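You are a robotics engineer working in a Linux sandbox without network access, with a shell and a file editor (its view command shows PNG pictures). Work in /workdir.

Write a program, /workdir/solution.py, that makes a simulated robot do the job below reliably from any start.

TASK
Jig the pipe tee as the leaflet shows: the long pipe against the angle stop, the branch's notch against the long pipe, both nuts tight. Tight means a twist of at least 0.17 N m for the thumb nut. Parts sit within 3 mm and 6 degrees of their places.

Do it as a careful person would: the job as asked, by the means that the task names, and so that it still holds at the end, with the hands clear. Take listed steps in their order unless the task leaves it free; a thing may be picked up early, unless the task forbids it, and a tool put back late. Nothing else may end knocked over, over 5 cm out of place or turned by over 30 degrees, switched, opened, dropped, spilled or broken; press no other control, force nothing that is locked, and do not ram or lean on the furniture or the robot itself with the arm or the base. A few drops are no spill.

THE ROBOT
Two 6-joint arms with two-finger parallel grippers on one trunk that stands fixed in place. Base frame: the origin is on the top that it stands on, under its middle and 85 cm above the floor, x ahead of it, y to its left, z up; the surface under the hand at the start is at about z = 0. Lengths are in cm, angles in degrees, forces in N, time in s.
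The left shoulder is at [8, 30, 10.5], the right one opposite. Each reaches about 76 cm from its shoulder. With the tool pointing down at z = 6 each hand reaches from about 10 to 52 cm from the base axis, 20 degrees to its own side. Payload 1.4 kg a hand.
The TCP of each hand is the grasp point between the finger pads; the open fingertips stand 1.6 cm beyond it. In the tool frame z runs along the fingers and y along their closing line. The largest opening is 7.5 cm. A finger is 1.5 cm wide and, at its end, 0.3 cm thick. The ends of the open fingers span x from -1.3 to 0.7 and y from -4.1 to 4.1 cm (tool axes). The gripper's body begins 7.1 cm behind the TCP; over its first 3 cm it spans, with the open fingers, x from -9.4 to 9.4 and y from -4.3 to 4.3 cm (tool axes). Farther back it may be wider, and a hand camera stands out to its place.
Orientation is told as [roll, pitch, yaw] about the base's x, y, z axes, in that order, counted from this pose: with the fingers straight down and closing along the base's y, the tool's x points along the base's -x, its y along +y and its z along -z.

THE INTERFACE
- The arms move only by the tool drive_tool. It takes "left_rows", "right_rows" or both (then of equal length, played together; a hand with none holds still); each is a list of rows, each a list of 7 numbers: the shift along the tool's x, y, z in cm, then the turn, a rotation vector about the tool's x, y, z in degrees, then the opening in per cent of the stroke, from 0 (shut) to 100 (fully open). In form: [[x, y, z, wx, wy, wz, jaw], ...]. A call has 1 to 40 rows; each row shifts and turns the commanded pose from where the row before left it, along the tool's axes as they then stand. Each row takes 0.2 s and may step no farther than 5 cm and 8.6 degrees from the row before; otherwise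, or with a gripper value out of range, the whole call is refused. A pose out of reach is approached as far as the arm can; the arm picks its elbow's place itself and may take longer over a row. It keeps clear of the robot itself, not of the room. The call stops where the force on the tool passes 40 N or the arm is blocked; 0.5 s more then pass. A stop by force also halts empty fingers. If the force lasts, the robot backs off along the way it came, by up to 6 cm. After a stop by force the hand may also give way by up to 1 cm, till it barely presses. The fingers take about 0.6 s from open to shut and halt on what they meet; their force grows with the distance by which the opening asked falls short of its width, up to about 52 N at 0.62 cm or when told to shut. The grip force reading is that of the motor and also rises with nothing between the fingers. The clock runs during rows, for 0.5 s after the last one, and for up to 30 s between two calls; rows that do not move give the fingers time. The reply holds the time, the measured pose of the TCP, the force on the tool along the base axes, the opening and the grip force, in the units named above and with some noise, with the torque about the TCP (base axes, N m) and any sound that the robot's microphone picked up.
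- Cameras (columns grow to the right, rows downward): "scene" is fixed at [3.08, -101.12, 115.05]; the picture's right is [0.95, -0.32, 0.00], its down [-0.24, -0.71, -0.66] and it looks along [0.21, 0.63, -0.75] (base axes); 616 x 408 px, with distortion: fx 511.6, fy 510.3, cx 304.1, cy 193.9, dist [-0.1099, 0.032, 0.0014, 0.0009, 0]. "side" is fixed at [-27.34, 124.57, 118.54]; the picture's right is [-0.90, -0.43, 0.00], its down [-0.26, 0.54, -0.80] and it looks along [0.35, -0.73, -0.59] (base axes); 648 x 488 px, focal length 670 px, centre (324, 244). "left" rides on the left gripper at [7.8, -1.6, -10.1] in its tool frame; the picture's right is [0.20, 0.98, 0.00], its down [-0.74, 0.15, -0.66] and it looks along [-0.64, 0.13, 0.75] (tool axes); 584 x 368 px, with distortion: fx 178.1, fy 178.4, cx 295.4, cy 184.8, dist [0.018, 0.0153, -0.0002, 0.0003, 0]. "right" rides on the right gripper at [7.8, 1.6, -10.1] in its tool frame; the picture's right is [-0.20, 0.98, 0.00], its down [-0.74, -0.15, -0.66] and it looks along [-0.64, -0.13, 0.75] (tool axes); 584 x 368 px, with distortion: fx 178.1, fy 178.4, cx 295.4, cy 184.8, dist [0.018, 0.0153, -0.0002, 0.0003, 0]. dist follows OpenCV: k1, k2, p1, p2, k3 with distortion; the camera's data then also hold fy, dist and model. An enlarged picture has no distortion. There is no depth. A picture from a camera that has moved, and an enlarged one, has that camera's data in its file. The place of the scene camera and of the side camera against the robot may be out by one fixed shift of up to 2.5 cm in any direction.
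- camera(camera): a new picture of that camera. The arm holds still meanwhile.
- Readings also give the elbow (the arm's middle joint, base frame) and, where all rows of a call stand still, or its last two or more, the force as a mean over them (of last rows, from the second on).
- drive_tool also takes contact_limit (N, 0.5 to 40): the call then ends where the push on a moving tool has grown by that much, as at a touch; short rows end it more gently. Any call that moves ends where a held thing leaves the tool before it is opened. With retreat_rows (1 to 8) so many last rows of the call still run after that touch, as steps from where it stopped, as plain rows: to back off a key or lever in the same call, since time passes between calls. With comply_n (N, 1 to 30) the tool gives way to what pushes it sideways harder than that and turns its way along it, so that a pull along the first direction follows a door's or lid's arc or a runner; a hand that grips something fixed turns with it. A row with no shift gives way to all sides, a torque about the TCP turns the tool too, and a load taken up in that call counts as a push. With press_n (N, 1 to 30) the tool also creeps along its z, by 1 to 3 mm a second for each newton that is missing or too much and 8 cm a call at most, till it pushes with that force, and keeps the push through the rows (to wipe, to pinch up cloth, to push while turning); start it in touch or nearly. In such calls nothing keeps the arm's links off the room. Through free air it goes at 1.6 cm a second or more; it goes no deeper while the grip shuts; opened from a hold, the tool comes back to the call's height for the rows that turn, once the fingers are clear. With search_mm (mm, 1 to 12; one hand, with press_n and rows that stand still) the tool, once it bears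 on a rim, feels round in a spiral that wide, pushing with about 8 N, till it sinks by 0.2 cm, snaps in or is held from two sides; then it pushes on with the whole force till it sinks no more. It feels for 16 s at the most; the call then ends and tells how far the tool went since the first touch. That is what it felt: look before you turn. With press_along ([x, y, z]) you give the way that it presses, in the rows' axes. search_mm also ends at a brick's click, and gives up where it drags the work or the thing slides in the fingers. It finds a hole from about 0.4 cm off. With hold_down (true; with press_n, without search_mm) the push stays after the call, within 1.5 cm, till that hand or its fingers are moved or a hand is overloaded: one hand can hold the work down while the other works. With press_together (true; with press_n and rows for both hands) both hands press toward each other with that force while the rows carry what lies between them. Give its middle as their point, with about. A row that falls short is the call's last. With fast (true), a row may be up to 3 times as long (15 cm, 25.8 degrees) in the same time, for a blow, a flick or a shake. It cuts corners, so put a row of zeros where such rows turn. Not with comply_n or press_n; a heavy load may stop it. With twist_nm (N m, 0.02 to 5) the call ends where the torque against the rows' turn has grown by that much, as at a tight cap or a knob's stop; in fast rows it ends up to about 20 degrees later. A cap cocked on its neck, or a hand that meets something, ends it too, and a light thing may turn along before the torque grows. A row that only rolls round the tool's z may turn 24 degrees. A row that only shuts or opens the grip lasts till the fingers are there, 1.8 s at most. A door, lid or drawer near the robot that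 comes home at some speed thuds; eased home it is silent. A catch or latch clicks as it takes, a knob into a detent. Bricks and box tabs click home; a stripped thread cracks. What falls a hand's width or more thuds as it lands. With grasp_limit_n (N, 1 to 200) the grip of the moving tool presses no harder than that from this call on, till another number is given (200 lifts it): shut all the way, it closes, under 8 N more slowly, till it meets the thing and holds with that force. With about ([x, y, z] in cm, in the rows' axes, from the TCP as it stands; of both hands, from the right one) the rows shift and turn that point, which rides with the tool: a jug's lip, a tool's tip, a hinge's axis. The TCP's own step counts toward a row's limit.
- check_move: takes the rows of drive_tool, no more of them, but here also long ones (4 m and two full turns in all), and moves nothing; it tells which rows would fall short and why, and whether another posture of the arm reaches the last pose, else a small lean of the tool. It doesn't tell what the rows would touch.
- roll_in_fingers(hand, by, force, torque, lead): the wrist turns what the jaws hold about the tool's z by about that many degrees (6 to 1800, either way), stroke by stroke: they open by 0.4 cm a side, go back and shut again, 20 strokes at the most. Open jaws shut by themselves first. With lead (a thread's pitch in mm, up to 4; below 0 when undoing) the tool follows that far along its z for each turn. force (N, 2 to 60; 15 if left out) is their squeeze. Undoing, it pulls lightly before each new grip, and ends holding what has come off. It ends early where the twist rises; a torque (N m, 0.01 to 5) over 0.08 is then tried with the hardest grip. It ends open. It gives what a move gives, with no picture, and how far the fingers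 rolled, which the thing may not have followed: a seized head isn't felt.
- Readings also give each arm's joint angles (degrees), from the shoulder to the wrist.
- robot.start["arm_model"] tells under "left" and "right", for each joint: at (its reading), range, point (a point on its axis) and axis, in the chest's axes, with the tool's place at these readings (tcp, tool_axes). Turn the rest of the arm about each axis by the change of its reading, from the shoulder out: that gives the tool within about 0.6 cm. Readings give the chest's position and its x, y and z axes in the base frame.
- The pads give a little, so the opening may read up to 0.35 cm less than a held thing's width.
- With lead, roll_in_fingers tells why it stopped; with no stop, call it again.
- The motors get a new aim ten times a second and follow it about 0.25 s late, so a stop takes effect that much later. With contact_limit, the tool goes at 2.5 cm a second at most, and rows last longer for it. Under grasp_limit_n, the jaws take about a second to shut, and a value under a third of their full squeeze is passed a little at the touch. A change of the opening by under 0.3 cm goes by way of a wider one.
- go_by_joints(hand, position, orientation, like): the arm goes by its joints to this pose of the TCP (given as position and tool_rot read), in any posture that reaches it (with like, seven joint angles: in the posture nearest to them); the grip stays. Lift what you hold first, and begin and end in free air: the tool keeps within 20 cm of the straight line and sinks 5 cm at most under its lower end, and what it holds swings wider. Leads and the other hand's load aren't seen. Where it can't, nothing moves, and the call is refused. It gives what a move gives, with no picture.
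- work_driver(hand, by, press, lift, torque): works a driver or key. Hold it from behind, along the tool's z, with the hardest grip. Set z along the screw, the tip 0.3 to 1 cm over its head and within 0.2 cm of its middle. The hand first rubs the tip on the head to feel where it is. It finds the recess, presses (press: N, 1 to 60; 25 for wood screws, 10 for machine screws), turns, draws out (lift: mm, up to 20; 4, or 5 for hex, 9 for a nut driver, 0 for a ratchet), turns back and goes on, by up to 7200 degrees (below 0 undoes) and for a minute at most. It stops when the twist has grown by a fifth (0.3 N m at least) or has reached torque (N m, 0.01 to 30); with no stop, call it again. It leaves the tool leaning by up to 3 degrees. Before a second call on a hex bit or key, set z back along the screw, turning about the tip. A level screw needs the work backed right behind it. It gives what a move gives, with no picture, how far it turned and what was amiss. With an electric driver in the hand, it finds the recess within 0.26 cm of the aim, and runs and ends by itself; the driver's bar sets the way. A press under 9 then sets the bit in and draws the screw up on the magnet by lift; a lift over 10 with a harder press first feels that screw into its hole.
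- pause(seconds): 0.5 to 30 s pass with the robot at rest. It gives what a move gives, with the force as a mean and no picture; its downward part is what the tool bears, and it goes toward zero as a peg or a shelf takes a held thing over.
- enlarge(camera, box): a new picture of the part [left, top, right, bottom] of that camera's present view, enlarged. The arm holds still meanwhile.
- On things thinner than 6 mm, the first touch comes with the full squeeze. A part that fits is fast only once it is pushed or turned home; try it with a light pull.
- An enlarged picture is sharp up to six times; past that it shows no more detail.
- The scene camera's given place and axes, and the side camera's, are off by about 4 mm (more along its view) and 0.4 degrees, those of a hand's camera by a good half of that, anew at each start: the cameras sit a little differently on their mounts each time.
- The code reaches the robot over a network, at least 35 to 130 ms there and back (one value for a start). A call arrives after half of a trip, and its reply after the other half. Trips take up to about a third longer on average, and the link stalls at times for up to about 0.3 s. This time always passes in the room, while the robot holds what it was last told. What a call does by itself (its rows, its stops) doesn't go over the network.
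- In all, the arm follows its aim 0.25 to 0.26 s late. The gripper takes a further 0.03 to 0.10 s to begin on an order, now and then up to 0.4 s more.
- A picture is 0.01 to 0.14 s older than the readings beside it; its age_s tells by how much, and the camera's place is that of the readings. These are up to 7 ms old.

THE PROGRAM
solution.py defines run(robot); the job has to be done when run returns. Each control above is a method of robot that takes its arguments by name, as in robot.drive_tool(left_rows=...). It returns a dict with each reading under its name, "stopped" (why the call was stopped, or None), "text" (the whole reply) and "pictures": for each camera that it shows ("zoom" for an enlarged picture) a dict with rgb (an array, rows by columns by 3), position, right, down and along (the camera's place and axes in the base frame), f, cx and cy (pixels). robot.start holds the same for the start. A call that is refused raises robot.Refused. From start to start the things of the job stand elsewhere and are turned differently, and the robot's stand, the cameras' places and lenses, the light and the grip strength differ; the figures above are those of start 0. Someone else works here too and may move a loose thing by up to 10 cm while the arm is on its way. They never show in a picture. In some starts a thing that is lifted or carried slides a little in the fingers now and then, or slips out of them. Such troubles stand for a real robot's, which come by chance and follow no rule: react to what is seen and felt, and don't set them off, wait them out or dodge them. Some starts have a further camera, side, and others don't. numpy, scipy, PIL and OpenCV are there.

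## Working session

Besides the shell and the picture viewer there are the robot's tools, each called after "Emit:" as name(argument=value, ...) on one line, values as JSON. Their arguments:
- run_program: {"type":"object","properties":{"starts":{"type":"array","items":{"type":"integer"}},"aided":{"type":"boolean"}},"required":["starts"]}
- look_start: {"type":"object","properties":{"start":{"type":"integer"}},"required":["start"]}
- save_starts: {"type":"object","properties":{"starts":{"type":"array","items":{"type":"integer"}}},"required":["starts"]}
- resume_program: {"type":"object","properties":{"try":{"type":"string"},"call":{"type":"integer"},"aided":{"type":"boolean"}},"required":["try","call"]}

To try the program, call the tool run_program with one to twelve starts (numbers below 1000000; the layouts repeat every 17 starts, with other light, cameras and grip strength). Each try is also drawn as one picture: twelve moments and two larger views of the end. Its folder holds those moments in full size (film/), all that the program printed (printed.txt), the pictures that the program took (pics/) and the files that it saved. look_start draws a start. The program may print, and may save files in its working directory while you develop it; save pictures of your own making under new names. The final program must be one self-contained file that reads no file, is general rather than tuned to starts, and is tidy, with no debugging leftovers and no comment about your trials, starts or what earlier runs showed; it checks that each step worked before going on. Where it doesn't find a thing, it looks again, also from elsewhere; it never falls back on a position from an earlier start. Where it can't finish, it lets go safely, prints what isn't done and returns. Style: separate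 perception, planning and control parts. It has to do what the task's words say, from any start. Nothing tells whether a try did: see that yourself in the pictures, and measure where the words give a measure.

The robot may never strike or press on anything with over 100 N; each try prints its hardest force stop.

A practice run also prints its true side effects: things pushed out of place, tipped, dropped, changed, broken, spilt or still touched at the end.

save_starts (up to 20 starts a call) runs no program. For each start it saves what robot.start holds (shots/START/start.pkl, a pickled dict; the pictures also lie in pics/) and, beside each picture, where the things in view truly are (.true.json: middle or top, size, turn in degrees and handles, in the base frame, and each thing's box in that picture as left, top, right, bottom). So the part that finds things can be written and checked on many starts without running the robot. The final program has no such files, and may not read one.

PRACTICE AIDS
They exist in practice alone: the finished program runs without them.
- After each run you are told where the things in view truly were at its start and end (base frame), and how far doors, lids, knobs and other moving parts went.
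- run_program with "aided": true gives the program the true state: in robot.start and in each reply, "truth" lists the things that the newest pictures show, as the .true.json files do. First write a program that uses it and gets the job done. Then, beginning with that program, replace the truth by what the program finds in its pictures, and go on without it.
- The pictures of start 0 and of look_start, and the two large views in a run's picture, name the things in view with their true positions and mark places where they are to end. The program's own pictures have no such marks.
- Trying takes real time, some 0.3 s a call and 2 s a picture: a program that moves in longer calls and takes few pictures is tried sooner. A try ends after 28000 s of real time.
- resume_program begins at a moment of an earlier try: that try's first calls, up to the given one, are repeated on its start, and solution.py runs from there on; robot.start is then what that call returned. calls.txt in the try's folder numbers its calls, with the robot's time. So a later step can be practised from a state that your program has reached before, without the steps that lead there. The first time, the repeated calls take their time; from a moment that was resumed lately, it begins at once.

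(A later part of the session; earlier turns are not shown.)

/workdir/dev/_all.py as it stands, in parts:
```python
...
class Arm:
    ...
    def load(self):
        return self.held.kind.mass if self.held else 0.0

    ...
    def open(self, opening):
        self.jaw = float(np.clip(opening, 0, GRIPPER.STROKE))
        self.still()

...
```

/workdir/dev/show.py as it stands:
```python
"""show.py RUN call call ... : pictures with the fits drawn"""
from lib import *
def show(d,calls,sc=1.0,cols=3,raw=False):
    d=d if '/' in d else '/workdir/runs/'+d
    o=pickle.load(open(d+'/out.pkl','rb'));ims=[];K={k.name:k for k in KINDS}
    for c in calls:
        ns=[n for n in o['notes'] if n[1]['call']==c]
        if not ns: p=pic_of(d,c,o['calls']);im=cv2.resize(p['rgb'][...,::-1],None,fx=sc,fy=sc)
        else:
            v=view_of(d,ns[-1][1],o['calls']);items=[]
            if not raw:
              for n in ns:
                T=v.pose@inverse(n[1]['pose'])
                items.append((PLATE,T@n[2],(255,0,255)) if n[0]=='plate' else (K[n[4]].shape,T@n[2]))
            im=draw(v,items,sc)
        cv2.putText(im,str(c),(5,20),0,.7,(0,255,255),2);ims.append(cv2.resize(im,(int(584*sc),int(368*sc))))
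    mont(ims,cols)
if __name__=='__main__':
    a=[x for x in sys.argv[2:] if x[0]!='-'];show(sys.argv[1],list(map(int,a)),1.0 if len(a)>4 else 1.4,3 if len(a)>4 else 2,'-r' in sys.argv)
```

View /workdir/dev/a.png

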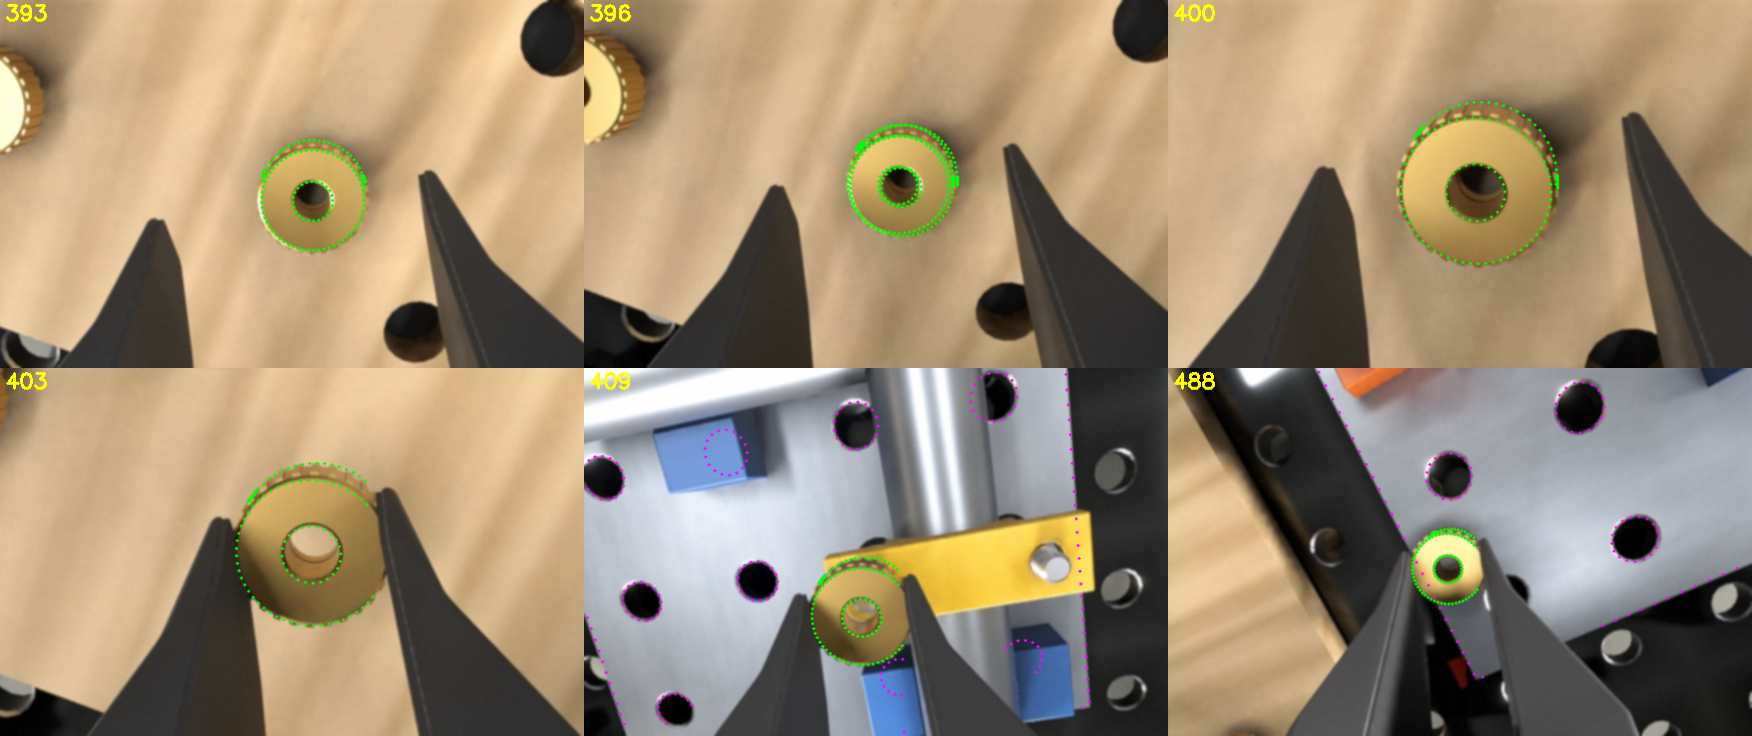

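```bash
cd /workdir; cat src/d_vision.py
```

```text
# ============================================================================
# Perception
# ============================================================================

COLOURS = {  # hue (degrees) and its tolerance, least saturation, least brightness
    "blue": (216, 24, 0.42, 0.10),
    "orange": (18, 12, 0.55, 0.16),
    "red": (358, 14, 0.48, 0.16),
    "yellow": (52, 15, 0.28, 0.22),
    "brass": (42, 17, 0.36, 0.10),
    "wood": (35, 18, 0.20, 0.20),
}
SWELLING = 0.02  # how much fatter or thinner than it is a thing may look


def colour_map(rgb, name):
    """How much each pixel looks like the named colour, from 0 to 1; for "bright", the brightness's logarithm."""
    hue, saturation, value = cv2.split(cv2.cvtColor(rgb, cv2.COLOR_RGB2HSV))
    if name == "bright":
        return np.log(value + 0.06)
    if name == "steel":
        return (1 - colour_map(rgb, "wood")) * ramp(value, 0.08, 0.2)
    middle, tolerance, least_saturation, least_value = COLOURS[name]
    off = np.abs((hue - middle + 180) % 360 - 180)
    share = (ramp(off, tolerance + 3, tolerance - 3) * ramp(value, least_value * 0.6, least_value * 1.4)
             * ramp(saturation, least_saturation - 0.08, least_saturation + 0.08))
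    if name == "blue":  # with a sheen on it, it turns pale
        share = np.maximum(share, 0.7 * ramp(off, 20, 14) * ramp(saturation, 0.16, 0.36) * ramp(value, 0.3, 0.45))
    if name == "orange":  # brightly lit, it turns paler and yellower
        share = np.maximum(share, ramp(value, 0.85, 0.95) * ramp(off, 18, 14) * ramp(saturation, 0.42, 0.5))
    if name == "yellow":
        share *= np.maximum(ramp(saturation, 0.46, 0.6), ramp(hue, 43, 48))
    if name == "brass":  # it is like wood, but stronger or yellower
        wood = (off < 15) & (saturation > 0.25) & (saturation < 0.48) & (value > 0.3) & (value < 0.95)
        if wood.mean() > 0.05:
            share *= np.maximum(ramp(saturation - np.median(saturation[wood]), 0.05, 0.11),
                                ramp(hue - np.median(hue[wood]), 3, 6))
    if name in ("yellow", "brass"):  # overexposed, these turn pale and greenish, and at last white
        pale = ramp(hue, 43, 48) * ramp(hue, 85, 75) * ramp(saturation, 0.02, 0.10)
        share = np.maximum(share, ramp(value, 0.88, 0.96) * np.maximum(pale, 0.45 * ramp(saturation, 0.08, 0.03)))
    return share.astype(np.float32)


def told_pose(picture):
    return squared(frame(np.c_[picture["right"], picture["down"], picture["along"]], picture["position"]))


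def camera_matrix(picture):
    return np.array([[picture["f"], 0, picture["cx"] - 0.5],
                     [0, picture.get("fy", picture["f"]), picture["cy"] - 0.5], [0, 0, 1]])


class View:
    """A picture without distortion, with its camera's pose and the solids that ride along with the camera."""

    def __init__(self, picture, pose=None, riders=()):
        matrix = camera_matrix(picture)
        self.focal, self.centre = np.diag(matrix)[:2], matrix[:2, 2]
        self.pose = told_pose(picture) if pose is None else pose
        self.riders = [solid.at(inverse(self.pose)) for solid in riders]
        rgb = np.ascontiguousarray(picture["rgb"], np.uint8)
        self.size = np.array(rgb.shape[1::-1])
        self.valid = np.pad(np.ones(self.size[::-1] - 6, np.uint8), 3)
        if np.any(picture.get("dist", 0)):
            maps = cv2.initUndistortRectifyMap(matrix, np.array(picture["dist"], float), None, matrix,
                                               rgb.shape[1::-1], cv2.CV_32FC1)
            rgb = cv2.remap(rgb, *maps, cv2.INTER_CUBIC, borderMode=cv2.BORDER_REPLICATE)
            self.valid *= cv2.remap(self.valid, *maps, cv2.INTER_NEAREST)
        self.rgb = cv2.GaussianBlur(rgb.astype(np.float32) / 255, (0, 0), 0.7)
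        self.latest = (None, None)  # the colour that was last asked for, and its map

    @property
    def eye(self):
        return self.pose[:3, 3]

    def placed(self, pose):
        """The same picture, taken to be from another pose."""
        other = copy.copy(self)
        other.pose = pose
        return other

    def project(self, points):
        local = apply(inverse(self.pose), points)
        depth = local[..., 2]
        return local[..., :2] / np.maximum(depth, 0.05)[..., None] * self.focal + self.centre, depth

    def local_rays(self, pixels):
        flat = (np.asarray(pixels, float) - self.centre) / self.focal
        return np.concatenate([flat, np.ones_like(flat[..., :1])], -1)

    def on_level(self, pixels, z):
        rays = self.local_rays(pixels) @ self.pose[:3, :3].T
        return self.eye + rays * ((z - self.eye[2]) / np.minimum(rays[..., 2:], -1e-3))

    @staticmethod
    def read(image, pixels):
        flat = np.clip(pixels, -1, 5000).astype(np.float32).reshape(-1, pixels.shape[-2], 2)
        values = cv2.remap(image, flat[..., 0], flat[..., 1], cv2.INTER_LINEAR, borderMode=cv2.BORDER_REPLICATE)
        return values.reshape(pixels.shape[:-1] + image.shape[2:])

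    def in_sight(self, points, hiders=()):
        pixels, depth = self.project(points)
        seen = (depth > 2) & (self.read(self.valid, pixels) > 0.99)
        local = apply(inverse(self.pose), points)
        for solids, eye, ends in ((self.riders, np.zeros(3), local), (hiders, self.eye, points)):
            for solid in solids:
                seen[seen] = ~solid.blocks(eye, ends[seen], 0.08)
        return seen

    def colour(self, name):
        if self.latest[0] != name:
            self.latest = (name, colour_map(self.rgb, name))
        return self.latest[1]

    def free(self):
        """Where the picture shows the room rather than the hand."""
        small = self.size // 4
        pixels = (lattice(range(small[0]), range(small[1]), [0])[:, :2] + 0.5) * self.size / small - 0.5
        ends, hidden = 40 * self.local_rays(pixels), np.zeros(len(pixels), bool)
        for solid in self.riders:
            hidden |= solid.blocks(np.zeros(3), ends, 0.2)
        shown = (~hidden).reshape(small).T.astype(np.float32)
        return self.valid * (cv2.resize(shown, self.rgb.shape[1::-1]) > 0.9)

    def sample(self, colour, points):
        """The colour's map at an array of world points, and whether the picture shows each."""
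        pixels, depth = self.project(points)
        return self.read(self.colour(colour), pixels), self.read(self.free, pixels) * (depth > 2)


class Fit:
    """The outcome of an edge fit: the pose, its information matrix, the share of the edges in sight that were found,
    and the number of edge points in sight."""

    def __init__(self, pose, information=np.zeros((6, 6)), support=0.0, count=0):
        self.pose, self.information, self.support, self.count = pose, information, support, count


def edge_evidence(view, shape, pose, colour, reach, pivot, hiders):
    """For each visible edge point: how a twist about the pivot and a swelling of the outline move it across the edge
    (pixels), where there are edges in the picture within reach (cm), and how likely each is."""
    eye = apply(inverse(pose), view.eye)
    points, tangents, outward = shape.samples(eye)
    keep = view.in_sight(apply(pose, points), hiders)
    for screen in shape.screens:
        keep[keep] = ~screen.blocks(eye, points[keep])
    keep &= norm(np.cross(tangents, unit(points - eye))) > 0.15
    points, tangents, outward = points[keep], tangents[keep], outward[keep]
    if len(points) < 4:
        return None
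    across = unit(np.cross(tangents, points - eye))
    outside = np.sign(np.sum(outward * across, 1))
    if shape.painted:
        covered = [np.any([solid.blocks(eye, eye + 3 * (points + side * 0.09 * across - eye), 0.0)
                           for solid in shape.painted], 0) for side in (-1, 1)]
        outside = covered[0].astype(float) - covered[1]

    world = apply(pose, points)
    pixels, depth = view.project(world)
    along = unit(view.project(apply(pose, points + 0.01 * tangents))[0] - pixels)
    normal = np.c_[-along[:, 1], along[:, 0]]
    normal *= np.sign(np.sum((view.project(apply(pose, points + 0.01 * across))[0] - pixels) * normal, 1))[:, None]
    scale = view.focal[0] / depth
    pull = np.c_[normal * view.focal, -np.sum(normal * (pixels - view.centre), 1)] / depth[:, None]
    pull = pull @ view.pose[:3, :3].T
    jacobian = np.c_[pull, np.cross(world - pivot, pull), outside * scale]

    half = int(np.clip(np.ceil(reach * np.percentile(scale, 80)), 3, 45)) + 2
    steps = np.arange(-half, half + 1)
    spread = np.clip(0.05 * scale, 0.7, 2.0)[:, None] * along
    lines = pixels[:, None] + steps[:, None] * normal[:, None]
    lines = np.stack([lines - spread[:, None], lines, lines + spread[:, None]])
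    profile = view.read(view.rgb, lines).mean(0)
    change = np.gradient(profile, axis=1)
    slope = norm(change)
    if colour == "bright":
        slope *= change.sum(2) * outside[:, None] <= 0
    contrast = slope / (norm(profile) * 0.025 + 0.012)
    likely = contrast ** 2 / (contrast ** 2 + 1.5)
    tint = np.pad(view.read(view.colour(colour), lines).mean(0), ((0, 0), (2, 2)), "edge")
    drop = (tint[:, :-4] - tint[:, 4:]) * outside[:, None]
    plain = 0.75 if colour == "steel" else 0.12  # steel mirrors what is around it, so its colour tells little
    likely *= np.where(outside[:, None] != 0, plain + (1 - plain) * ramp(drop, 0.0, 0.5), 0.6)
    before, here, after = slope[:, :-2], slope[:, 1:-1], slope[:, 2:]
    peak = (here > before) & (here >= after) & np.all((lines[1] > 0) & (lines[1] < view.size - 1), -1)[:, 1:-1]
    offsets = steps[1:-1] + 0.5 * (before - after) / np.minimum(before - 2 * here + after, -1e-9) * peak
    likely = likely[:, 1:-1] * peak * (np.abs(steps[1:-1]) <= np.maximum(reach * scale, 3)[:, None] + 1)
    best = np.argsort(-likely, 1)[:, :5]
    expected = np.where(outside != 0, 1.0, 0.6)
    return jacobian, np.take_along_axis(offsets, best, 1), np.take_along_axis(likely, best, 1), scale, expected


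def prior_information(sigmas, axes=np.eye(4)):
    """Information matrix of a twist, from standard deviations in cm and degrees along a pose's axes."""
    axes = np.kron(np.eye(2), axes[:3, :3])
    return axes @ np.diag((np.array(sigmas, float) * [1, 1, 1, DEG, DEG, DEG]) ** -2.0) @ axes.T


def fit_shape(views, shape, pose, colour, prior, reaches=(0.8, 0.3, 0.12), pivot=None, hiders=()):
    """Fit a shape's pose to the edges in the views. The prior holds for a twist about the pivot.

    Glare and chamfers make outlines look fatter or thinner, so each view has a swelling of its own."""
    pose = squared(pose)
    to_pivot = inverse(pose) @ frame(position=pose[:3, 3] if pivot is None else pivot)
    start, result = pose @ to_pivot, Fit(pose)
    for reach in reaches:
        handle = pose @ to_pivot
        found = [edge_evidence(view, shape, pose, colour, reach, handle[:3, 3], hiders) for view in views]
        found = [item for item in found if item]
        if not found:
            return Fit(pose)
        jacobian, offsets, likely, scale, expected = (np.concatenate(column) for column in zip(*found))
        jacobian = np.c_[jacobian[:, :6], linalg.block_diag(*(item[0][:, 6:] for item in found))]
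        stiffness = linalg.block_diag(prior, np.eye(len(found)) / SWELLING ** 2)
        pull = np.r_[prior @ difference(start, handle), np.zeros(len(found))]
        noise = np.hypot(0.6, 0.02 * scale)
        change = np.zeros(len(pull))
        for width in np.geomspace(reach * 0.6, reach * 0.2, 8):
            sigma = np.maximum(width * scale, noise * 1.2)
            miss = offsets - (jacobian @ change)[:, None]
            share = likely * np.exp(-0.5 * (miss / sigma[:, None]) ** 2)
            share /= share.sum(1, keepdims=True) + 0.15
            weight = share.sum(1) / np.maximum(sigma * 0.6, noise) ** 2 / 4
            aim = np.sum(share * offsets, 1) / np.maximum(share.sum(1), 1e-9)
            total = jacobian.T @ (jacobian * weight[:, None]) + stiffness
            change = np.linalg.solve(total, jacobian.T @ (weight * aim) + pull)
            change[6:] = np.clip(change[6:], -2 * SWELLING, 2 * SWELLING)
        pose = nudge(handle, change[:6]) @ inverse(to_pivot)
        miss = (offsets - (jacobian @ change)[:, None]) / (noise * 1.6)[:, None]
        support = np.max(likely * np.exp(-0.5 * miss ** 2), 1).sum() / expected.sum()
        result = Fit(pose, np.linalg.inv(np.linalg.inv(total)[:6, :6]) - prior, support, len(scale))
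    return result
```

```bash
cd /workdir; cat src/f_search.py
```

```text
class Map:
    """A level grid on which pictures are laid out as seen from above."""

    def __init__(self, low, high, z, cell):
        xs, ys = (np.arange(a, b, cell) for a, b in zip(low[:2], high[:2]))
        self.cell, self.points = cell, np.stack(np.meshgrid(xs, ys, [z], indexing="ij"), -1)[:, :, 0]

    def kernel(self, reach):
        """The offsets (x, y, 0) of the cells around a cell."""
        steps = self.cell * np.arange(-int(reach / self.cell), int(reach / self.cell) + 1)
        return np.stack(np.meshgrid(steps, steps, [0], indexing="ij"), -1)[:, :, 0]

    def best(self, scores):
        index = np.unravel_index(np.argmax(scores), scores.shape)
        return scores[index], self.points[index]


def correlate(image, kernel):
    return cv2.filter2D(image.astype(np.float32), -1, kernel.astype(np.float32), borderType=cv2.BORDER_CONSTANT)


def guess_plate(view, low, high, yaws):
    """The best match (score, pose) for the plate's pattern of dark holes, with its middle within the bounds."""
    chart = Map(np.subtract(low, 20), np.add(high, 20), PLATE_HEIGHT, 0.3)
    bright, seen = view.sample("bright", chart.points)
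    around = cv2.morphologyEx(bright, cv2.MORPH_CLOSE, cv2.getStructuringElement(cv2.MORPH_ELLIPSE, (9, 9)))
    spots = ramp(cv2.blur(around - bright, (3, 3)), 0.2, 0.7) * ramp(around, -1.7, -1.2) * seen
    spots = cv2.GaussianBlur(cv2.dilate(spots, np.ones((2, 2))), (0, 0), 1.0) - cv2.blur(spots, (17, 17))
    grid = lattice(PITCH * (np.arange(6) - 2.5), PITCH * (np.arange(8) - 3.5), [0])
    weights = np.where(np.all(np.abs(grid) < (10, 15, 1), 1), 1.0, -0.5)
    within = np.all((chart.points[..., :2] >= low[:2]) & (chart.points[..., :2] <= high[:2]), -1)
    best = (-np.inf, None)
    for yaw in yaws:
        kernel = np.zeros((151, 151))
        kernel[tuple(np.round(apply(spin(Z, yaw), grid)[:, :2] / chart.cell + 75).astype(int).T)] = weights
        score, point = chart.best(correlate(spots, kernel) * within)
        if score > best[0]:
            best = (score, moved(spin(Z, yaw), point))
    return best


def plate_guesses(view, tool, leans, low, high, yaws):
    """Poses at which the plate may appear to a hand's camera that leans by so many degrees, the likeliest first."""
    guesses = []
    for lean in lattice(leans, leans, [0]):
        error = swung(np.eye(4), tool[:3, 3], rot(lean * DEG))
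        score, pose = guess_plate(view.placed(error @ view.pose), low, high, yaws)
        guesses.append((score, inverse(error) @ pose))
    return [pose for score, pose in sorted(guesses, key=lambda guess: -guess[0])]


def fit_plate(view, plate, tool, hiders=(), afresh=False):
    """Where the plate appears to a hand's camera; afresh, with no trust in the camera's pose."""
    starts, reaches = [plate], (0.5, 0.2, 0.1)
    if afresh:
        yaws = np.arctan2(plate[1, 0], plate[0, 0]) / DEG + np.arange(-6, 7, 3)
        starts = plate_guesses(view, tool, np.arange(-7.5, 8, 3), plate[:2, 3] - 7, plate[:2, 3] + 7, yaws)[:5]
        reaches = (1.2, 0.8, 0.5, 0.25, 0.1)
    prior = prior_information((0.8, 0.8, 0.8, 3, 3, 3))
    fits = [fit_shape([view], PLATE, start, "bright", prior, reaches, tool[:3, 3], hiders) for start in starts]
    best = max(fits, key=lambda fit: fit.support)
    for _ in range(2 * afresh):  # the pattern of holes also matches one pitch off
        rivals = [fit_shape([view], PLATE, best.pose @ shift(x, y), "bright", prior, reaches[1:], tool[:3, 3], hiders)
                  for x, y, _ in ring(PITCH, 0, count=4)]
        rival = max(rivals, key=lambda fit: fit.support)
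        if rival.support < best.support + 0.02:
            break
        best = rival
    return best


def find_plate(view, tool):
    """Roughly the plate's pose, but for a half turn, if it is anywhere in the view of a hand's camera."""
    ahead = view.on_level(view.centre * [1, 0.6], PLATE_HEIGHT)[:2]
    guess = plate_guesses(view, tool, (-4, 0, 4), ahead - 30, ahead + 30, np.arange(0, 180, 4))[0]
    fit = fit_plate(view, levelled(guess, PLATE_HEIGHT), tool, afresh=True)
    note("found", fit.support, fit.count, fit.pose[:3, 3], fit.pose[:3, 0])
    return levelled(fit.pose, PLATE_HEIGHT) if fit.support > 0.55 and fit.count > 300 else None


def orient_plate(views, plate):
    """The plate's pose or that half a turn from it, whichever has the studs where the views show them."""
    prior = prior_information((0.05, 0.05, 0.05, 0.2, 0.2, 0.2))
    supports = [fit_shape(views, PLATE_MARKS, pose, "bright", prior, (0.2,)).support for pose in plate @ HALF_TURNS]
    note("orient", supports)
    return plate @ HALF_TURNS[np.argmax(supports)]


def find_boards(views, low, high):
    """The poses of the wooden boards that the views show within the bounds."""
    chart = Map(low, high, 1.8, 0.5)
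    total, wood = 1e-3, 0.0
    for view in views:
        share, seen = view.sample("wood", chart.points)
        weight = seen / norm(chart.points - view.eye) ** 2 * 400
        total, wood = total + weight, wood + weight * (share + 0.4 * view.sample("steel", chart.points)[0] - 0.5)
    wood /= np.maximum(total, 0.2)
    boards, offsets = [], chart.kernel(18)
    while len(boards) < 3:
        guesses = []
        for yaw in range(0, 180, 4):
            inside = np.all(np.abs(apply(spin(Z, -yaw), offsets)) < (10, 13, 1), -1)
            score, point = chart.best(correlate(wood, inside / inside.sum()))
            guesses.append((score, moved(spin(Z, yaw), point)))
        score, pose = max(guesses, key=lambda guess: guess[0])
        if score < 0.08:
            break
        close = sorted(views, key=lambda view: -view.in_sight(apply(pose, BOARD.points)).sum() / norm(view.eye - pose[:3, 3]))
        prior = prior_information((2.5, 2.5, 0.3, 0.01, 0.01, 8))
        fits = [fit_shape(close[:6], BOARD, pose @ spin(Z, yaw), "wood", prior, (3.0, 2.0, 1.2, 0.6, 0.3))
                for yaw in (0, -10, 10, 90)]
        note("board", score, [round(fit.support, 2) for fit in fits])
        boards.append(max(fits, key=lambda fit: fit.support).pose)
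        wood[np.all(np.abs(apply(inverse(boards[-1]), chart.points)) < (12, 15, 5), -1)] = -0.5
    return boards


class Hull:
    """For each colour and each cell of a block of space, how well the views agree that the cell has that colour."""

    CELL, HEIGHT, PAD = 0.5, 11.0, 30

    def __init__(self, views, low, high, colours, slabs):
        axes = [np.arange(a, b, self.CELL) for a, b in zip((*low[:2], 0.25), (*high[:2], self.HEIGHT))]
        grid = np.stack(np.meshgrid(*axes, indexing="ij"), -1).astype(np.float32)
        self.origin = grid[0, 0, 0]
        total = np.zeros(grid.shape[:3], np.float32)
        sums = {colour: total.copy() for colour in colours}
        low_down = grid[:, :, :int(PLATE_HEIGHT / self.CELL)]
        for view in views:
            pixels, depth = view.project(grid.reshape(len(grid), -1, 3))
            weight = (view.read(view.free, pixels) * (depth > 2)).reshape(total.shape).astype(np.float32)
            weight *= np.maximum(view.eye[2] - grid[..., 2], 0) * 400 / norm(grid - view.eye) ** 3
            shown = weight[:, :, :low_down.shape[2]]
            for slab in slabs:
                near = (shown > 0) & np.all((low_down > slab.low - 5) & (low_down < slab.high + [5, 5, 0]), -1)
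                shown[near] *= ~slab.blocks(view.eye, low_down[near], -0.2)
            total += weight
            for colour in colours:
                sums[colour] += weight * view.read(view.colour(colour), pixels).reshape(total.shape)
        self.shares = {colour: (sums[colour] / (total + 0.15)) ** 2 for colour in colours}

    def guesses(self, kind, plate):
        """Poses at which a part of this kind fills its colour's cells, with their scores, the best first."""
        share = self.shares[kind.colour]
        stands_out = ndimage.gaussian_filter(share, 1.0) - ndimage.gaussian_filter(share, 4.0)
        cells = np.argwhere(stands_out > max(0.03, np.partition(stands_out.ravel(), -5000)[-5000]))
        if not len(cells):
            return np.zeros(0), np.zeros((0, 4, 4))
        padded = np.pad(share, self.PAD)
        strides = np.array(padded.strides) // padded.itemsize
        anchor, points, weights = kind.shape.probes
        scores, poses = [], []
        for turn in kind.attitudes:
            offsets = np.round(apply(turn, points - anchor) / self.CELL).astype(int) @ strides
            score = padded.ravel()[((cells + self.PAD) @ strides)[:, None] + offsets] @ weights
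            tried = moved(turn, self.origin + cells * self.CELL - apply(turn, anchor))
            lowest = tried[:, 2, 3] + apply(turn, kind.shape.corners)[:, 2].min()
            score *= (lowest > -0.5) * (1 - 0.6 * ramp(lowest, 3.5, 7))
            best = np.argsort(-score)[:200]
            scores.append(score[best])
            poses.append(tried[best])
        scores, poses = np.concatenate(scores), np.concatenate(poses)
        if kind.is_pipe:  # the plate is of steel too
            scores *= np.where(plate.distance(poses[:, :3, 3] * [1, 1, 0] + Z) < 0, 0.6, 1)
        order = np.argsort(-scores)[:12000]
        return scores[order], poses[order]


def colour_fill(view, kind, pose, hiders):
    """How much of a part's picture has the part's colour."""
    core = apply(pose, kind.shape.core)
    core = core[view.in_sight(core, hiders)]
    return view.sample(kind.colour, core)[0].mean() if len(core) else 0.0


def best_views(views, kind, pose, hiders, count=4):
    """The views that show a part best."""
    core = apply(pose, kind.shape.core[:40])
    merits = [view.in_sight(core, hiders).mean() ** 2 * (view.eye - core[0])[2] / norm(view.eye - core[0]) ** 2
              for view in views]
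    return [views[i] for i in np.argsort(merits)[::-1][:count] if merits[i] > 0.15 * max(merits)]


def examine(views, kind, pose, hiders):
    """Fit a part near a guessed pose to several views; gives how convincing that is, and the pose."""
    if not views:
        return 0.0, pose
    pivot = apply(pose, kind.middle)
    prior = prior_information((0.6, 0.6, 0.4, 4, 4, 8)) + kind.stiffness(pose)
    pose = fit_shape(views, kind.shape, pose, kind.colour, prior, (0.9, 0.6, 0.4), pivot, hiders).pose
    prior = prior_information((0.15, 0.15, 0.15, 1, 1, 1))
    fits = [fit_shape([view], kind.shape, pose, kind.colour, prior, (0.35, 0.15), pivot, hiders) for view in views]
    merits = [fit.support * (0.5 + 0.5 * colour_fill(view, kind, fit.pose, hiders)) for fit, view in zip(fits, views)]
    counts = np.array([fit.count for fit in fits])
    return counts @ merits / max(counts.sum(), 0.6 * len(kind.shape.points)), pose


def sunk(kind, poses, scene):
    """Whether a part at these poses would reach into the plate or a board farther than errors explain."""
    corners = apply(poses, np.concatenate([solid.corners for solid in kind.shape.painted]))
    middles, bottoms = apply(poses, kind.middle), corners[..., 2].min(-1)
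    return np.any([(slab.distance(middles * [1, 1, 0] + 0.5 * Z) < -0.45) & (bottoms < slab.high[2] - 0.7)
                   for slab in scene.slabs()], 0)


def find_parts(views, hull, kind, count, scene):
    """Up to so many parts of a kind that the scene does not hold yet, and the places of doubtful ones."""
    scores, poses = hull.guesses(kind, scene.slabs()[0])
    middles, found, doubtful = apply(poses, kind.middle), [], []

    def vacant(poses):
        core = apply(poses, kind.shape.core[:30])
        taken = [solid for part in scene.parts + [part for _, part in found] for solid in part.solids()]
        return ~overlap(core, scene.slabs(), -0.4) & ~overlap(core, taken, 0.4) & ~sunk(kind, poses, scene)

    left = scores > 0.06
    for _ in range(count + 3):
        left[left] = vacant(poses[left])
        if not left.any() or sum(merit > 0.6 for merit, _ in found) >= count:
            break
        first = np.argmax(left)
        near = norm(middles - middles[first]) < 2.5
        hiders = nearby(scene.slabs() + scene.uprights(), middles[first], 16)
        chosen, tried = best_views(views, kind, poses[first], hiders), []
        for rest in kind.rests:
            rivals = left & near & (scores > 0.7 * scores[first]) & (poses[:, 2, :3] @ rest[2, :3] > 0.999)
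            for _ in range(3):
                if rivals.any():
                    guess = poses[np.argmax(rivals)]
                    merit, pose = examine(chosen, kind, guess, hiders)
                    tried.append((merit * vacant(pose), pose))
                    rivals[rivals] = np.minimum(*(kind.unlike(poses[rivals], one) for one in (guess, pose))) > 1.3
        merit, pose = max(tried, key=lambda item: item[0])
        note("guess", kind, scores[first], np.array([t[0] for t in tried]).max().round(2), apply(pose, kind.middle))
        if merit > kind.convincing + 0.15:
            found.append((merit, Part(kind, pose)))
        else:
            doubtful.append(middles[first])
        left &= ~near
    return [part for _, part in sorted(found, key=lambda item: -item[0])[:count]], doubtful


def follow(view, kind, pose, starts, priors, pivot, hiders):
    """Fit a part to one view: close to where it is believed to be, under the first prior, or, if that explains the
    picture clearly better, freely from there or from the other starts. Gives how convincing that is, and the pose."""
    close, wide = (0.35, 0.2, 0.1), (0.9, 0.55, 0.3, 0.15, 0.1)
    best = first = None
    for start, prior, reaches in [(pose, priors[0], close)] + [(start, priors[1], wide) for start in [pose] + starts]:
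        fit = fit_shape([view], kind.shape, start, kind.colour, prior + kind.stiffness(start, False), reaches, pivot, hiders)
        first = first or fit
        merit = fit.support * (0.5 + 0.5 * colour_fill(view, kind, fit.pose, hiders))
        merit *= min(fit.count / max(0.9 * first.count, 25), 1)
        if best is None or merit > best[0] + 0.06:
            best = (merit, fit.pose, fit)
        if best[0] > 0.6 and reaches is wide or best[0] > 0.45 and kind.is_pipe:
            break
    note("part", "%.2f%s" % (best[0], "" if best[2] is first else " free"), kind, view, pose, best[2])
    return best[:2]


LYING = prior_information((0.5, 0.5, 0.2, 0.5, 0.5, 8))
SEATED = prior_information((0.05, 0.05, 0.05, 0.4, 0.4, 0.4))


def follow_loose(view, scene, part, prior=LYING):
    """How convincingly a view shows a part that lies near its last place, and its pose."""
    hiders = nearby(scene.slabs() + scene.uprights(part), part.middle, 16)
    pose = part.kind.laid_flat(part.pose)
    starts = [moved(pose, offset) for offset in ring(1.2, 0, count=4)]
    return follow(view, part.kind, pose, starts, (prior, LYING), part.middle, hiders)


def follow_held(view, scene, part, tool, hold):
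    """How convincingly a view shows a part in the fingers, where it may have slid, and its pose."""
    slides = [spin(Y, angle) for angle in (-28, -14, 14, 28)] + [shift(x=-1), shift(x=1), shift(z=0.8)]
    priors = [prior_information(sigmas, tool) for sigmas in ((0.04, 0.05, 0.04, 0.3, 0.25, 0.3), (0.3, 0.08, 0.3, 0.5, 5, 0.5))]
    hiders = nearby(scene.slabs() + scene.uprights(part), tool[:3, 3], 16)
    return follow(view, part.kind, tool @ hold, [tool @ slide @ hold for slide in slides], priors, tool[:3, 3], hiders)


def triangulate(views, scene, part):
    """The pose of a part at rest from several views, which tell its distance better than one."""
    kind, hiders = part.kind, nearby(scene.slabs() + scene.uprights(part), part.middle, 16)
    pose = kind.laid_flat(part.pose)
    fit = fit_shape(views, kind.shape, pose, kind.colour, LYING + kind.stiffness(pose, False), (0.3, 0.2, 0.1), part.middle, hiders)
    note("part", "joint", kind, views[-1], pose, fit)
    return fit.pose if fit.support > 0.4 else pose


def study_pipe(views, scene, part):
    """How convincingly views of its ends show a pipe, and its pose, trying a notch at either end and at every roll."""
    kind, hiders = part.kind, nearby(scene.slabs() + scene.uprights(part), part.middle, 22)
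    turns = spin(X, [0, 180])[:, None] @ spin(Z, np.arange(0, 180, 30)) if kind is BRANCH else np.eye(4)
    pose = scene.settled(part)
    prior = prior_information((0.6, 0.6, 0.15, 0.7, 0.7, 4))
    prior += prior_information((99, 99, 99, 999, 999, 0.01), pose)
    free = np.kron([[0, 0], [0, 1]], np.outer(pose[:3, 2], pose[:3, 2]))
    prior = (np.eye(6) - free) @ prior @ (np.eye(6) - free) + free / (15 * DEG) ** 2 + kind.stiffness(pose)
    fits = [fit_shape(views, kind.shape, pose @ shift(z=along) @ turn, kind.colour, prior, (0.7, 0.4, 0.2, 0.1), hiders=hiders)
            for turn in turns.reshape(-1, 4, 4) for along in (-1.2, -0.6, 0, 0.6, 1.2)]
    best = max(fits, key=lambda fit: fit.support)
    note("study", kind, views, part.pose, best, fits)
    return best.support, best.pose
```

```bash
cd /workdir; cat > dev/moved.py <<'E'
"""when did things truly move"""
import sys,pickle,numpy as np
o=pickle.load(open(f'/workdir/runs/{sys.argv[1]}/out.pkl','rb'));name=sys.argv[2];last=None
for i,(c,k,r) in enumerate(o['calls']):
    now=[(tuple(t['centre']),t.get('yaw'),t.get('tilt')) for t in r.get('truth') or [] if name in t['name']]
    if now and now!=last: print(i+1,c,r.get('time_s'),now);last=now
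E
python dev/moved.py 026_start74 "fixture plate" | cut -c1-100; python dev/moved.py 026_start80 "fixture plate"| cut -c1-100; grep -n "stopped:" runs/026_start74/log.txt | cut -c1-150 | head
```

```text
1 drive_tool 2.8 [((32.5, -4.0, 5.3), -90.0, 0)]
605 drive_tool 1117.1 [((32.7, -3.9, 5.3), -89.0, 0)]
606 drive_tool 1131.4 [((31.6, -0.9, 5.3), -82.0, 0)]
633 drive_tool 1179.6 [((32.1, -1.1, 5.3), -80.0, 0)]
1 drive_tool 2.8 [((32.5, -9.0, 5.3), -90.0, 0)]
310 drive_tool 548.9 [((32.5, -9.4, 5.3), -91.0, 0)]
311 drive_tool 550.9 [((32.3, -10.0, 5.3), -92.0, 0)]
312 drive_tool 552.7 [((32.2, -10.7, 5.3), -93.0, 0)]
710:[606 1131s 2007r]    stopped: drive_tool stopped in row 5 (left hand): the force on the tool passed its limit at 40 N (the readings are from after
711:[607 1133s 2012r]    stopped: drive_tool stopped in row 5 (left hand): the held thing left the tool; the commanded pose is now the measured one
733:[631 1178s 2067r]    stopped: drive_tool stopped in row 6 (right hand): the force on the tool passed its limit at 44 N (the readings are from afte
736:[633 1180s 2073r]    stopped: drive_tool stopped in row 4 (right hand): the force on the tool passed its limit at 51 N (the readings are from afte
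737:[634 1181s 2078r]    stopped: drive_tool stopped in row 4 (right hand): the force on the tool passed its limit at 48 N (the readings are from afte
739:[635 1182s 2083r]    stopped: drive_tool stopped in row 5 (right hand): the force on the tool passed its limit at 48 N (the readings are from afte
742:[636 1209s 2173r]    stopped: drive_tool stopped in row 3 (right hand): the force on the tool passed its limit at 49 N (the readings are from afte
743:[637 1210s 2178r]    stopped: drive_tool stopped in row 3 (right hand): the force on the tool passed its limit at 46 N (the readings are from afte
766:[658 1245s 2224r]    stopped: drive_tool stopped in row 6 (right hand): the held thing left the tool; the commanded pose is now the measured one
```

```bash
cd /workdir; dev/lt 026_start80 490 560 "STATE\|done " | tail -52
```

```text
[273 490s] alight [0.19 0.01 0.02 -0. -0.23 -0.03]
[274 492s] alight [0.18 0.04 -0.01 -0.02 -0.13 -0.03]
[275 493s] alight [0.17 0.01 0.03 -0.01 -0.13 -0.03]
[276 494s] feel 1.58 [-2.4 -1.6 -1.9] True
[277 495s] feel 1.58 [-1.9 -0.6 -2.8] True
[277 495s] lowered 1.2260963827494642
[279 498s] alight [0.1 0.05 -0.17 0.01 -0.2 0.37]
[280 500s] alight [0.22 0.06 0.06 -0.02 -0.1 -0.03]
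[281 501s] alight [0.13 0.01 -0.05 -0.03 0.1 -0.04]
[282 503s] alight [0.12 0.03 0.09 0.11 -0.41 -0.02]
[283 504s] feel 1.58 [-1.1 -0.3 -0.6] True
[284 505s] feel 1.63 [1. 0.2 -1.2] True
[284 505s] lowered 1.2780497490724816
[286 508s] alight [0.11 0.04 -0.09 0.09 -0.34 0.18]
[287 509s] alight [0.28 0.1 0.04 0.06 -0.24 -0.22]
[288 511s] alight [0.07 0.01 -0.01 0.05 -0.06 -0.22]
[289 512s] alight [0.21 -0.01 0.16 0.07 -0.03 0.07]
[290 513s] feel 1.58 [-1.5 -0.9 -0.8] True
[291 514s] feel 1.59 [1.7 0.7 2.4] True
[291 514s] lowered 1.2351908313647382
[293 517s] alight [0.06 0.06 -0.09 0.06 0.01 0.27]
[294 519s] alight [0.12 -0. -0.01 0.07 -0.09 0.18]
[295 520s] alight [0.16 0.06 0.08 0.19 -0.49 -0.01]
[296 522s] alight [0.15 0.01 0.15 0.17 -0.29 -0.11]
[297 523s] feel 1.58 [-2.8 0.4 -1.8] True
[298 524s] feel 1.59 [1.6 0. 3.2] True
[298 524s] lowered 1.2328789160646387
[300 527s] alight [0.08 0.14 -0.22 -0.03 -0.19 -0.33]
[301 528s] alight [0.18 0.01 -0.01 -0.02 0.15 -0.04]
[302 530s] alight [0.16 0.04 0.08 0.02 -0.25 0.17]
[303 532s] alight [0.12 -0. 0.04 0.01 -0.05 0.17]
[304 533s] feel 1.61 [-2. -0.3 -1.2] True
[305 534s] feel 1.58 [-0.3 -0.3 0.6] True
[305 534s] trouble the vee block does not go home
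[306 536s] step setting the vee block behind the studs
[306 536s] route vee block 5.2 [('r', 0.0, 0), ('r', 0.0, 0), ('r', 0.0, 0), ('r', 1.1, 0)]
[306 536s] path -0.008979477080321208 [40.07 -21.65 9.66] [32.17 -15.8 8.84]
[308 542s] plate right sup 0.68 n 258 [0.62 5.57 0.12] [1.06 -0.27 0.24]
[308 542s] 0.84 free vee block sup 0.84 n 226 [29.79 -9.67 6.93] d [-0.04 0.11 0.44] [0.2 2.13 0.02]
 err [0.02 4.55 0.02] true [-2.8 -5.5 4.8] yaw 169.0 tilt 2
[308 542s] hover [-0.38 -5.04 -2.13 -3.62 -2.16 -0.69]
[309 547s] alight [-0.8 -2.75 -0.37 -7.67 1.51 0.3 ]
[310 549s] alight [-0.97 -2.07 -0.21 -5.89 2.02 0.87]
[311 551s] alight [-0.69 -1.24 -0.16 -3.33 1.15 1.5 ]
[312 553s] alight [-0.36 -0.47 -0.02 -1.52 0.86 1.22]
[313 553s] plate right sup 0.80 n 191 [1.11 -2.23 0.43] [-1.27 -1.16 3.26]
[313 553s] 0.70 vee block sup 0.71 n 226 [30.96 -16.57 5.07] d [-0.04 0.23 0.09] [-0.06 -0.07 -0.04]
 err [0.81 1.61 0.05] true [-2.5 -9.4 2.9] yaw 168.0 tilt 3
[313 553s] hover [-1.56 1.86 -0.27 0.5 1.6 -0.97]
[314 557s] alight [-0.27 1.65 0.39 4.36 1.19 -0.91]
[315 559s] alight [1.49 1.74 0.2 5.04 -3.27 -1.74]
```

```bash
cd /workdir; dev/lt 026_start74 962 1135 "STATE\|done \|alight\|feel" | cut -c1-130
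```

```text
[506 962s] step setting the second thumb nut
[506 962s] route thumb nut 4.3 [('l', 1.6, 0), ('l', 2.7, 0)]
[512 978s] 0.57 thumb nut sup 0.59 n 102 [32.73 24.64 2.47] d [-0.05 0. 0.43] [0.5 0.23 0. ]
 err [-0.12 0.05 0.37] true [0.1 28. -0.1] yaw 69.0 tilt 0
[516 983s] 0.53 thumb nut sup 0.54 n 110 [32.76 24.56 2.68] d [0.03 -0.08 0.21] [0.47 0.23 0. ]
 err [-0.08 -0.03 0.58] true [0.1 28. -0.1] yaw 69.0 tilt 0
[516 983s] joint thumb nut sup 0.55 n 208 [32.76 24.59 2.7 ] d [-0.01 0.04 0.02] [0.55 0.34 0. ]
 err [-0.08 -0. 0.6 ] true [0.1 28. -0.1] yaw 69.0 tilt 0
[518 985s] joint thumb nut sup 0.45 n 312 [32.74 24.56 2.48] d [-0.02 -0.03 -0.21] [0.47 0.26 0. ]
 err [-0.09 -0.04 0.38] true [0.1 28. -0.1] yaw 69.0 tilt 0
[518 985s] at grasp [0. -0.02 -0.22 -0.3 0.16 0.08]
[519 987s] width 2.35 2.48
[521 988s] 0.57 thumb nut sup 0.60 n 86 [32.8 24.6 5.24] d [0.05 -0.04 0.01] [0. 0. 0.]
 err [-0.05 -0.1 0.34] true [0.1 28.1 2.7] yaw 69.0 tilt 1
[523 993s] plate left sup 0.94 n 54 [-0.21 -0.05 0.12] [0.57 -0.24 -0.1 ]
[523 993s] 0.52 thumb nut sup 0.52 n 86 [38.33 -11.03 13.14] d [0.01 0.01 0.01] [0.02 0. -0. ]
 err [0.03 -0.01 0.44] true [7.3 -7.3 10.5] yaw 66.0 tilt 0
[523 993s] hover [0.16 -0.21 -2.04 -0.33 -0.17 -0.04]
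[527 999s] plate left sup 0.92 n 45 [-0.07 -0.21 -0.01] [0.74 -0.29 -0.1 ]
[527 999s] 0.53 thumb nut sup 0.55 n 86 [38.49 -11.18 10.94] d [-0.01 -0. 0.01] [0.03 0.01 -0. ]
 err [0.1 0.06 0.54] true [7.4 -7.5 8.2] yaw 66.0 tilt 1
[527 999s] hover [-0. -0.06 0.16 -0.05 -0.2 -0.08]
[532 1006s] lowered 1.020293781607748
[538 1015s] lowered 0.4190946045997581
[546 1027s] lowered 0.418203676522344
[553 1037s] lowered 1.0092805824665518
[557 1043s] lowered 0.9652158549014178
[562 1050s] lowered 0.4369592535709188
[569 1062s] lowered 0.41861577849044806
[576 1073s] lowered 0.44095560071817985
[583 1084s] lowered 0.43743450570937803
[590 1094s] lowered 0.4532331366327469
[597 1104s] lowered 0.47526446638159214
[604 1115s] trouble the thumb nut does not go home
[605 1117s] step setting the second thumb nut
[605 1117s] route thumb nut 5.3 [('l', 0.0, 0), ('l', 1.0, 0), ('r', 0.8, 0), ('r', 0.3, 0)]
[606 1131s] stopped: drive_tool stopped in row 5 (left hand): the force on the tool passed its limit at 40 N (the readings are fro
[607 1133s] stopped: drive_tool stopped in row 5 (left hand): the held thing left the tool; the commanded pose is now the measured
[608 1134s] trouble the thumb nut has slipped out of the fingers
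```

```bash
cd /workdir; dev/lt 026_start80 385 470 "STATE\|done " | tail -52; python dev/show.py 026_start80 227 231 235 308 313 2>&1 | tail -1
```

```text
[216 413s] alight [0.06 0.02 -0.02 -0.2 -0.41 -0.01]
[217 415s] feel 0.04 [-0.8 -1. -0.3] False
[218 415s] joint vee block sup 0.43 n 762 [25.32 -3.34 3.97] d [0.02 0.01 -0.17] [-0.76 0.15 0.09]
 err [-0.85 -1.53 -0.24] true [-6.4 7. 2.1] yaw -115.0 tilt 0
[218 415s] at grasp [0.11 0.02 -0.22 -0.07 0.31 0.12]
[219 417s] width 2.77 2.8
[221 418s] 0.77 free vee block sup 0.78 n 226 [24.64 -3.75 6.8 ] d [-0.6 -0.25 0.43] [-1.23 0.34 0.28]
 err [-1.22 -1.71 -0.02] true [-6.7 6.8 4.7] yaw -114.0 tilt 1
[223 422s] plate right sup 0.19 n 46 [0.02 -0.39 -0.02] [0.59 -1.4 -0.43]
[223 422s] 0.85 free vee block sup 0.86 n 225 [37.54 -21.41 6.2 ] d [0.13 0.01 -0.29] [-0.06 -4.19 -0.15]
 err [-0.77 0.33 -0.02] true [5.6 -13. 4.1] yaw -180.0 tilt 6
[223 422s] hover [0.11 0.17 -1.5 0.11 4.12 -0.05]
[224 424s] alight [-0.01 0.01 -0.1 0.27 -0.02 0.12]
[225 424s] plate right sup 0.17 n 45 [-0.23 0.08 0.56] [0.44 -0.37 0.58]
[225 424s] 0.85 vee block sup 0.85 n 225 [37.66 -21.25 4.81] d [0. 0. 0.01] [-0.02 -0.06 0.03]
 err [-0.79 0.19 -0.01] true [5.8 -12.7 2.7] yaw -180.0 tilt 3
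[225 424s] hover [-0.01 0.01 -0.11 0.28 0.05 0.09]
[226 426s] feel 1.57 [-1.3 0. -1.7] True
[227 427s] feel 1.44 [-1.5 -0.1 -1.3] True
[228 428s] feel 1.44 [-2.2 -0.3 -0.4] True
[228 428s] gauge [0.06 -0.01 -0.11]
[228 428s] lowered 1.0926705545857711
[230 430s] alight [0.1 -0.01 -0.1 -0.02 -0.19 -0.03]
[231 432s] alight [0.18 -0.01 -0. -0.01 -0.28 -0.03]
[232 434s] alight [0.18 -0. 0.04 -0.02 -0.18 -0.03]
[233 435s] alight [0.16 0.12 0.06 -0.03 -0.18 0.07]
[234 436s] feel 1.59 [0.9 0. 0.6] True
[235 437s] feel 1.57 [-1.2 0.7 -0.7] True
[235 437s] lowered 1.2218516227422107
[237 440s] alight [0.09 0. -0.12 0.1 -0.4 0.08]
[238 442s] alight [0.1 -0.04 -0.07 -0.02 -0.21 -0.03]
[239 443s] alight [0.22 0.05 0.13 0.09 -0.28 0.08]
[240 445s] alight [0.22 0.08 0.12 -0.02 -0.19 0.07]
[241 446s] feel 1.59 [-1.1 -0.4 -2.6] True
[242 447s] feel 1.60 [3. -0.4 2.2] True
[242 447s] lowered 1.2409807946512839
[244 450s] alight [0.13 -0.02 -0.13 -0.02 -0.17 -0.23]
[245 451s] alight [0.12 0.08 -0.07 -0.02 -0.16 -0.03]
[246 453s] alight [0.16 -0.03 0.03 -0.02 -0.16 -0.23]
[247 454s] alight [0.21 0.08 0.19 0.09 -0.24 0.08]
[248 456s] feel 1.60 [-1.4 -0.3 -2.2] True
[249 456s] feel 1.62 [2. 0.9 1.7] True
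[249 456s] lowered 1.2574393466941416
[251 459s] alight [0.14 0.11 -0.16 0. -0.17 0.27]
[252 461s] alight [0.14 0.01 -0.01 0. -0.18 0.07]
[253 462s] alight [0.12 -0.01 -0.01 -0. -0.08 0.07]
[254 464s] alight [0.16 0.06 0.11 0. -0.17 0.17]
[255 465s] feel 1.57 [-1.8 -0.4 -2.4] True
[256 466s] feel 1.57 [-1.1 -1.7 -1.2] True
[256 466s] lowered 1.2110421849886857
[258 469s] alight [0.16 0.01 -0.17 0.16 -0.06 -0.12]
[259 470s] alight [0.16 0.08 0.09 0.27 -0.25 -0. ]
```

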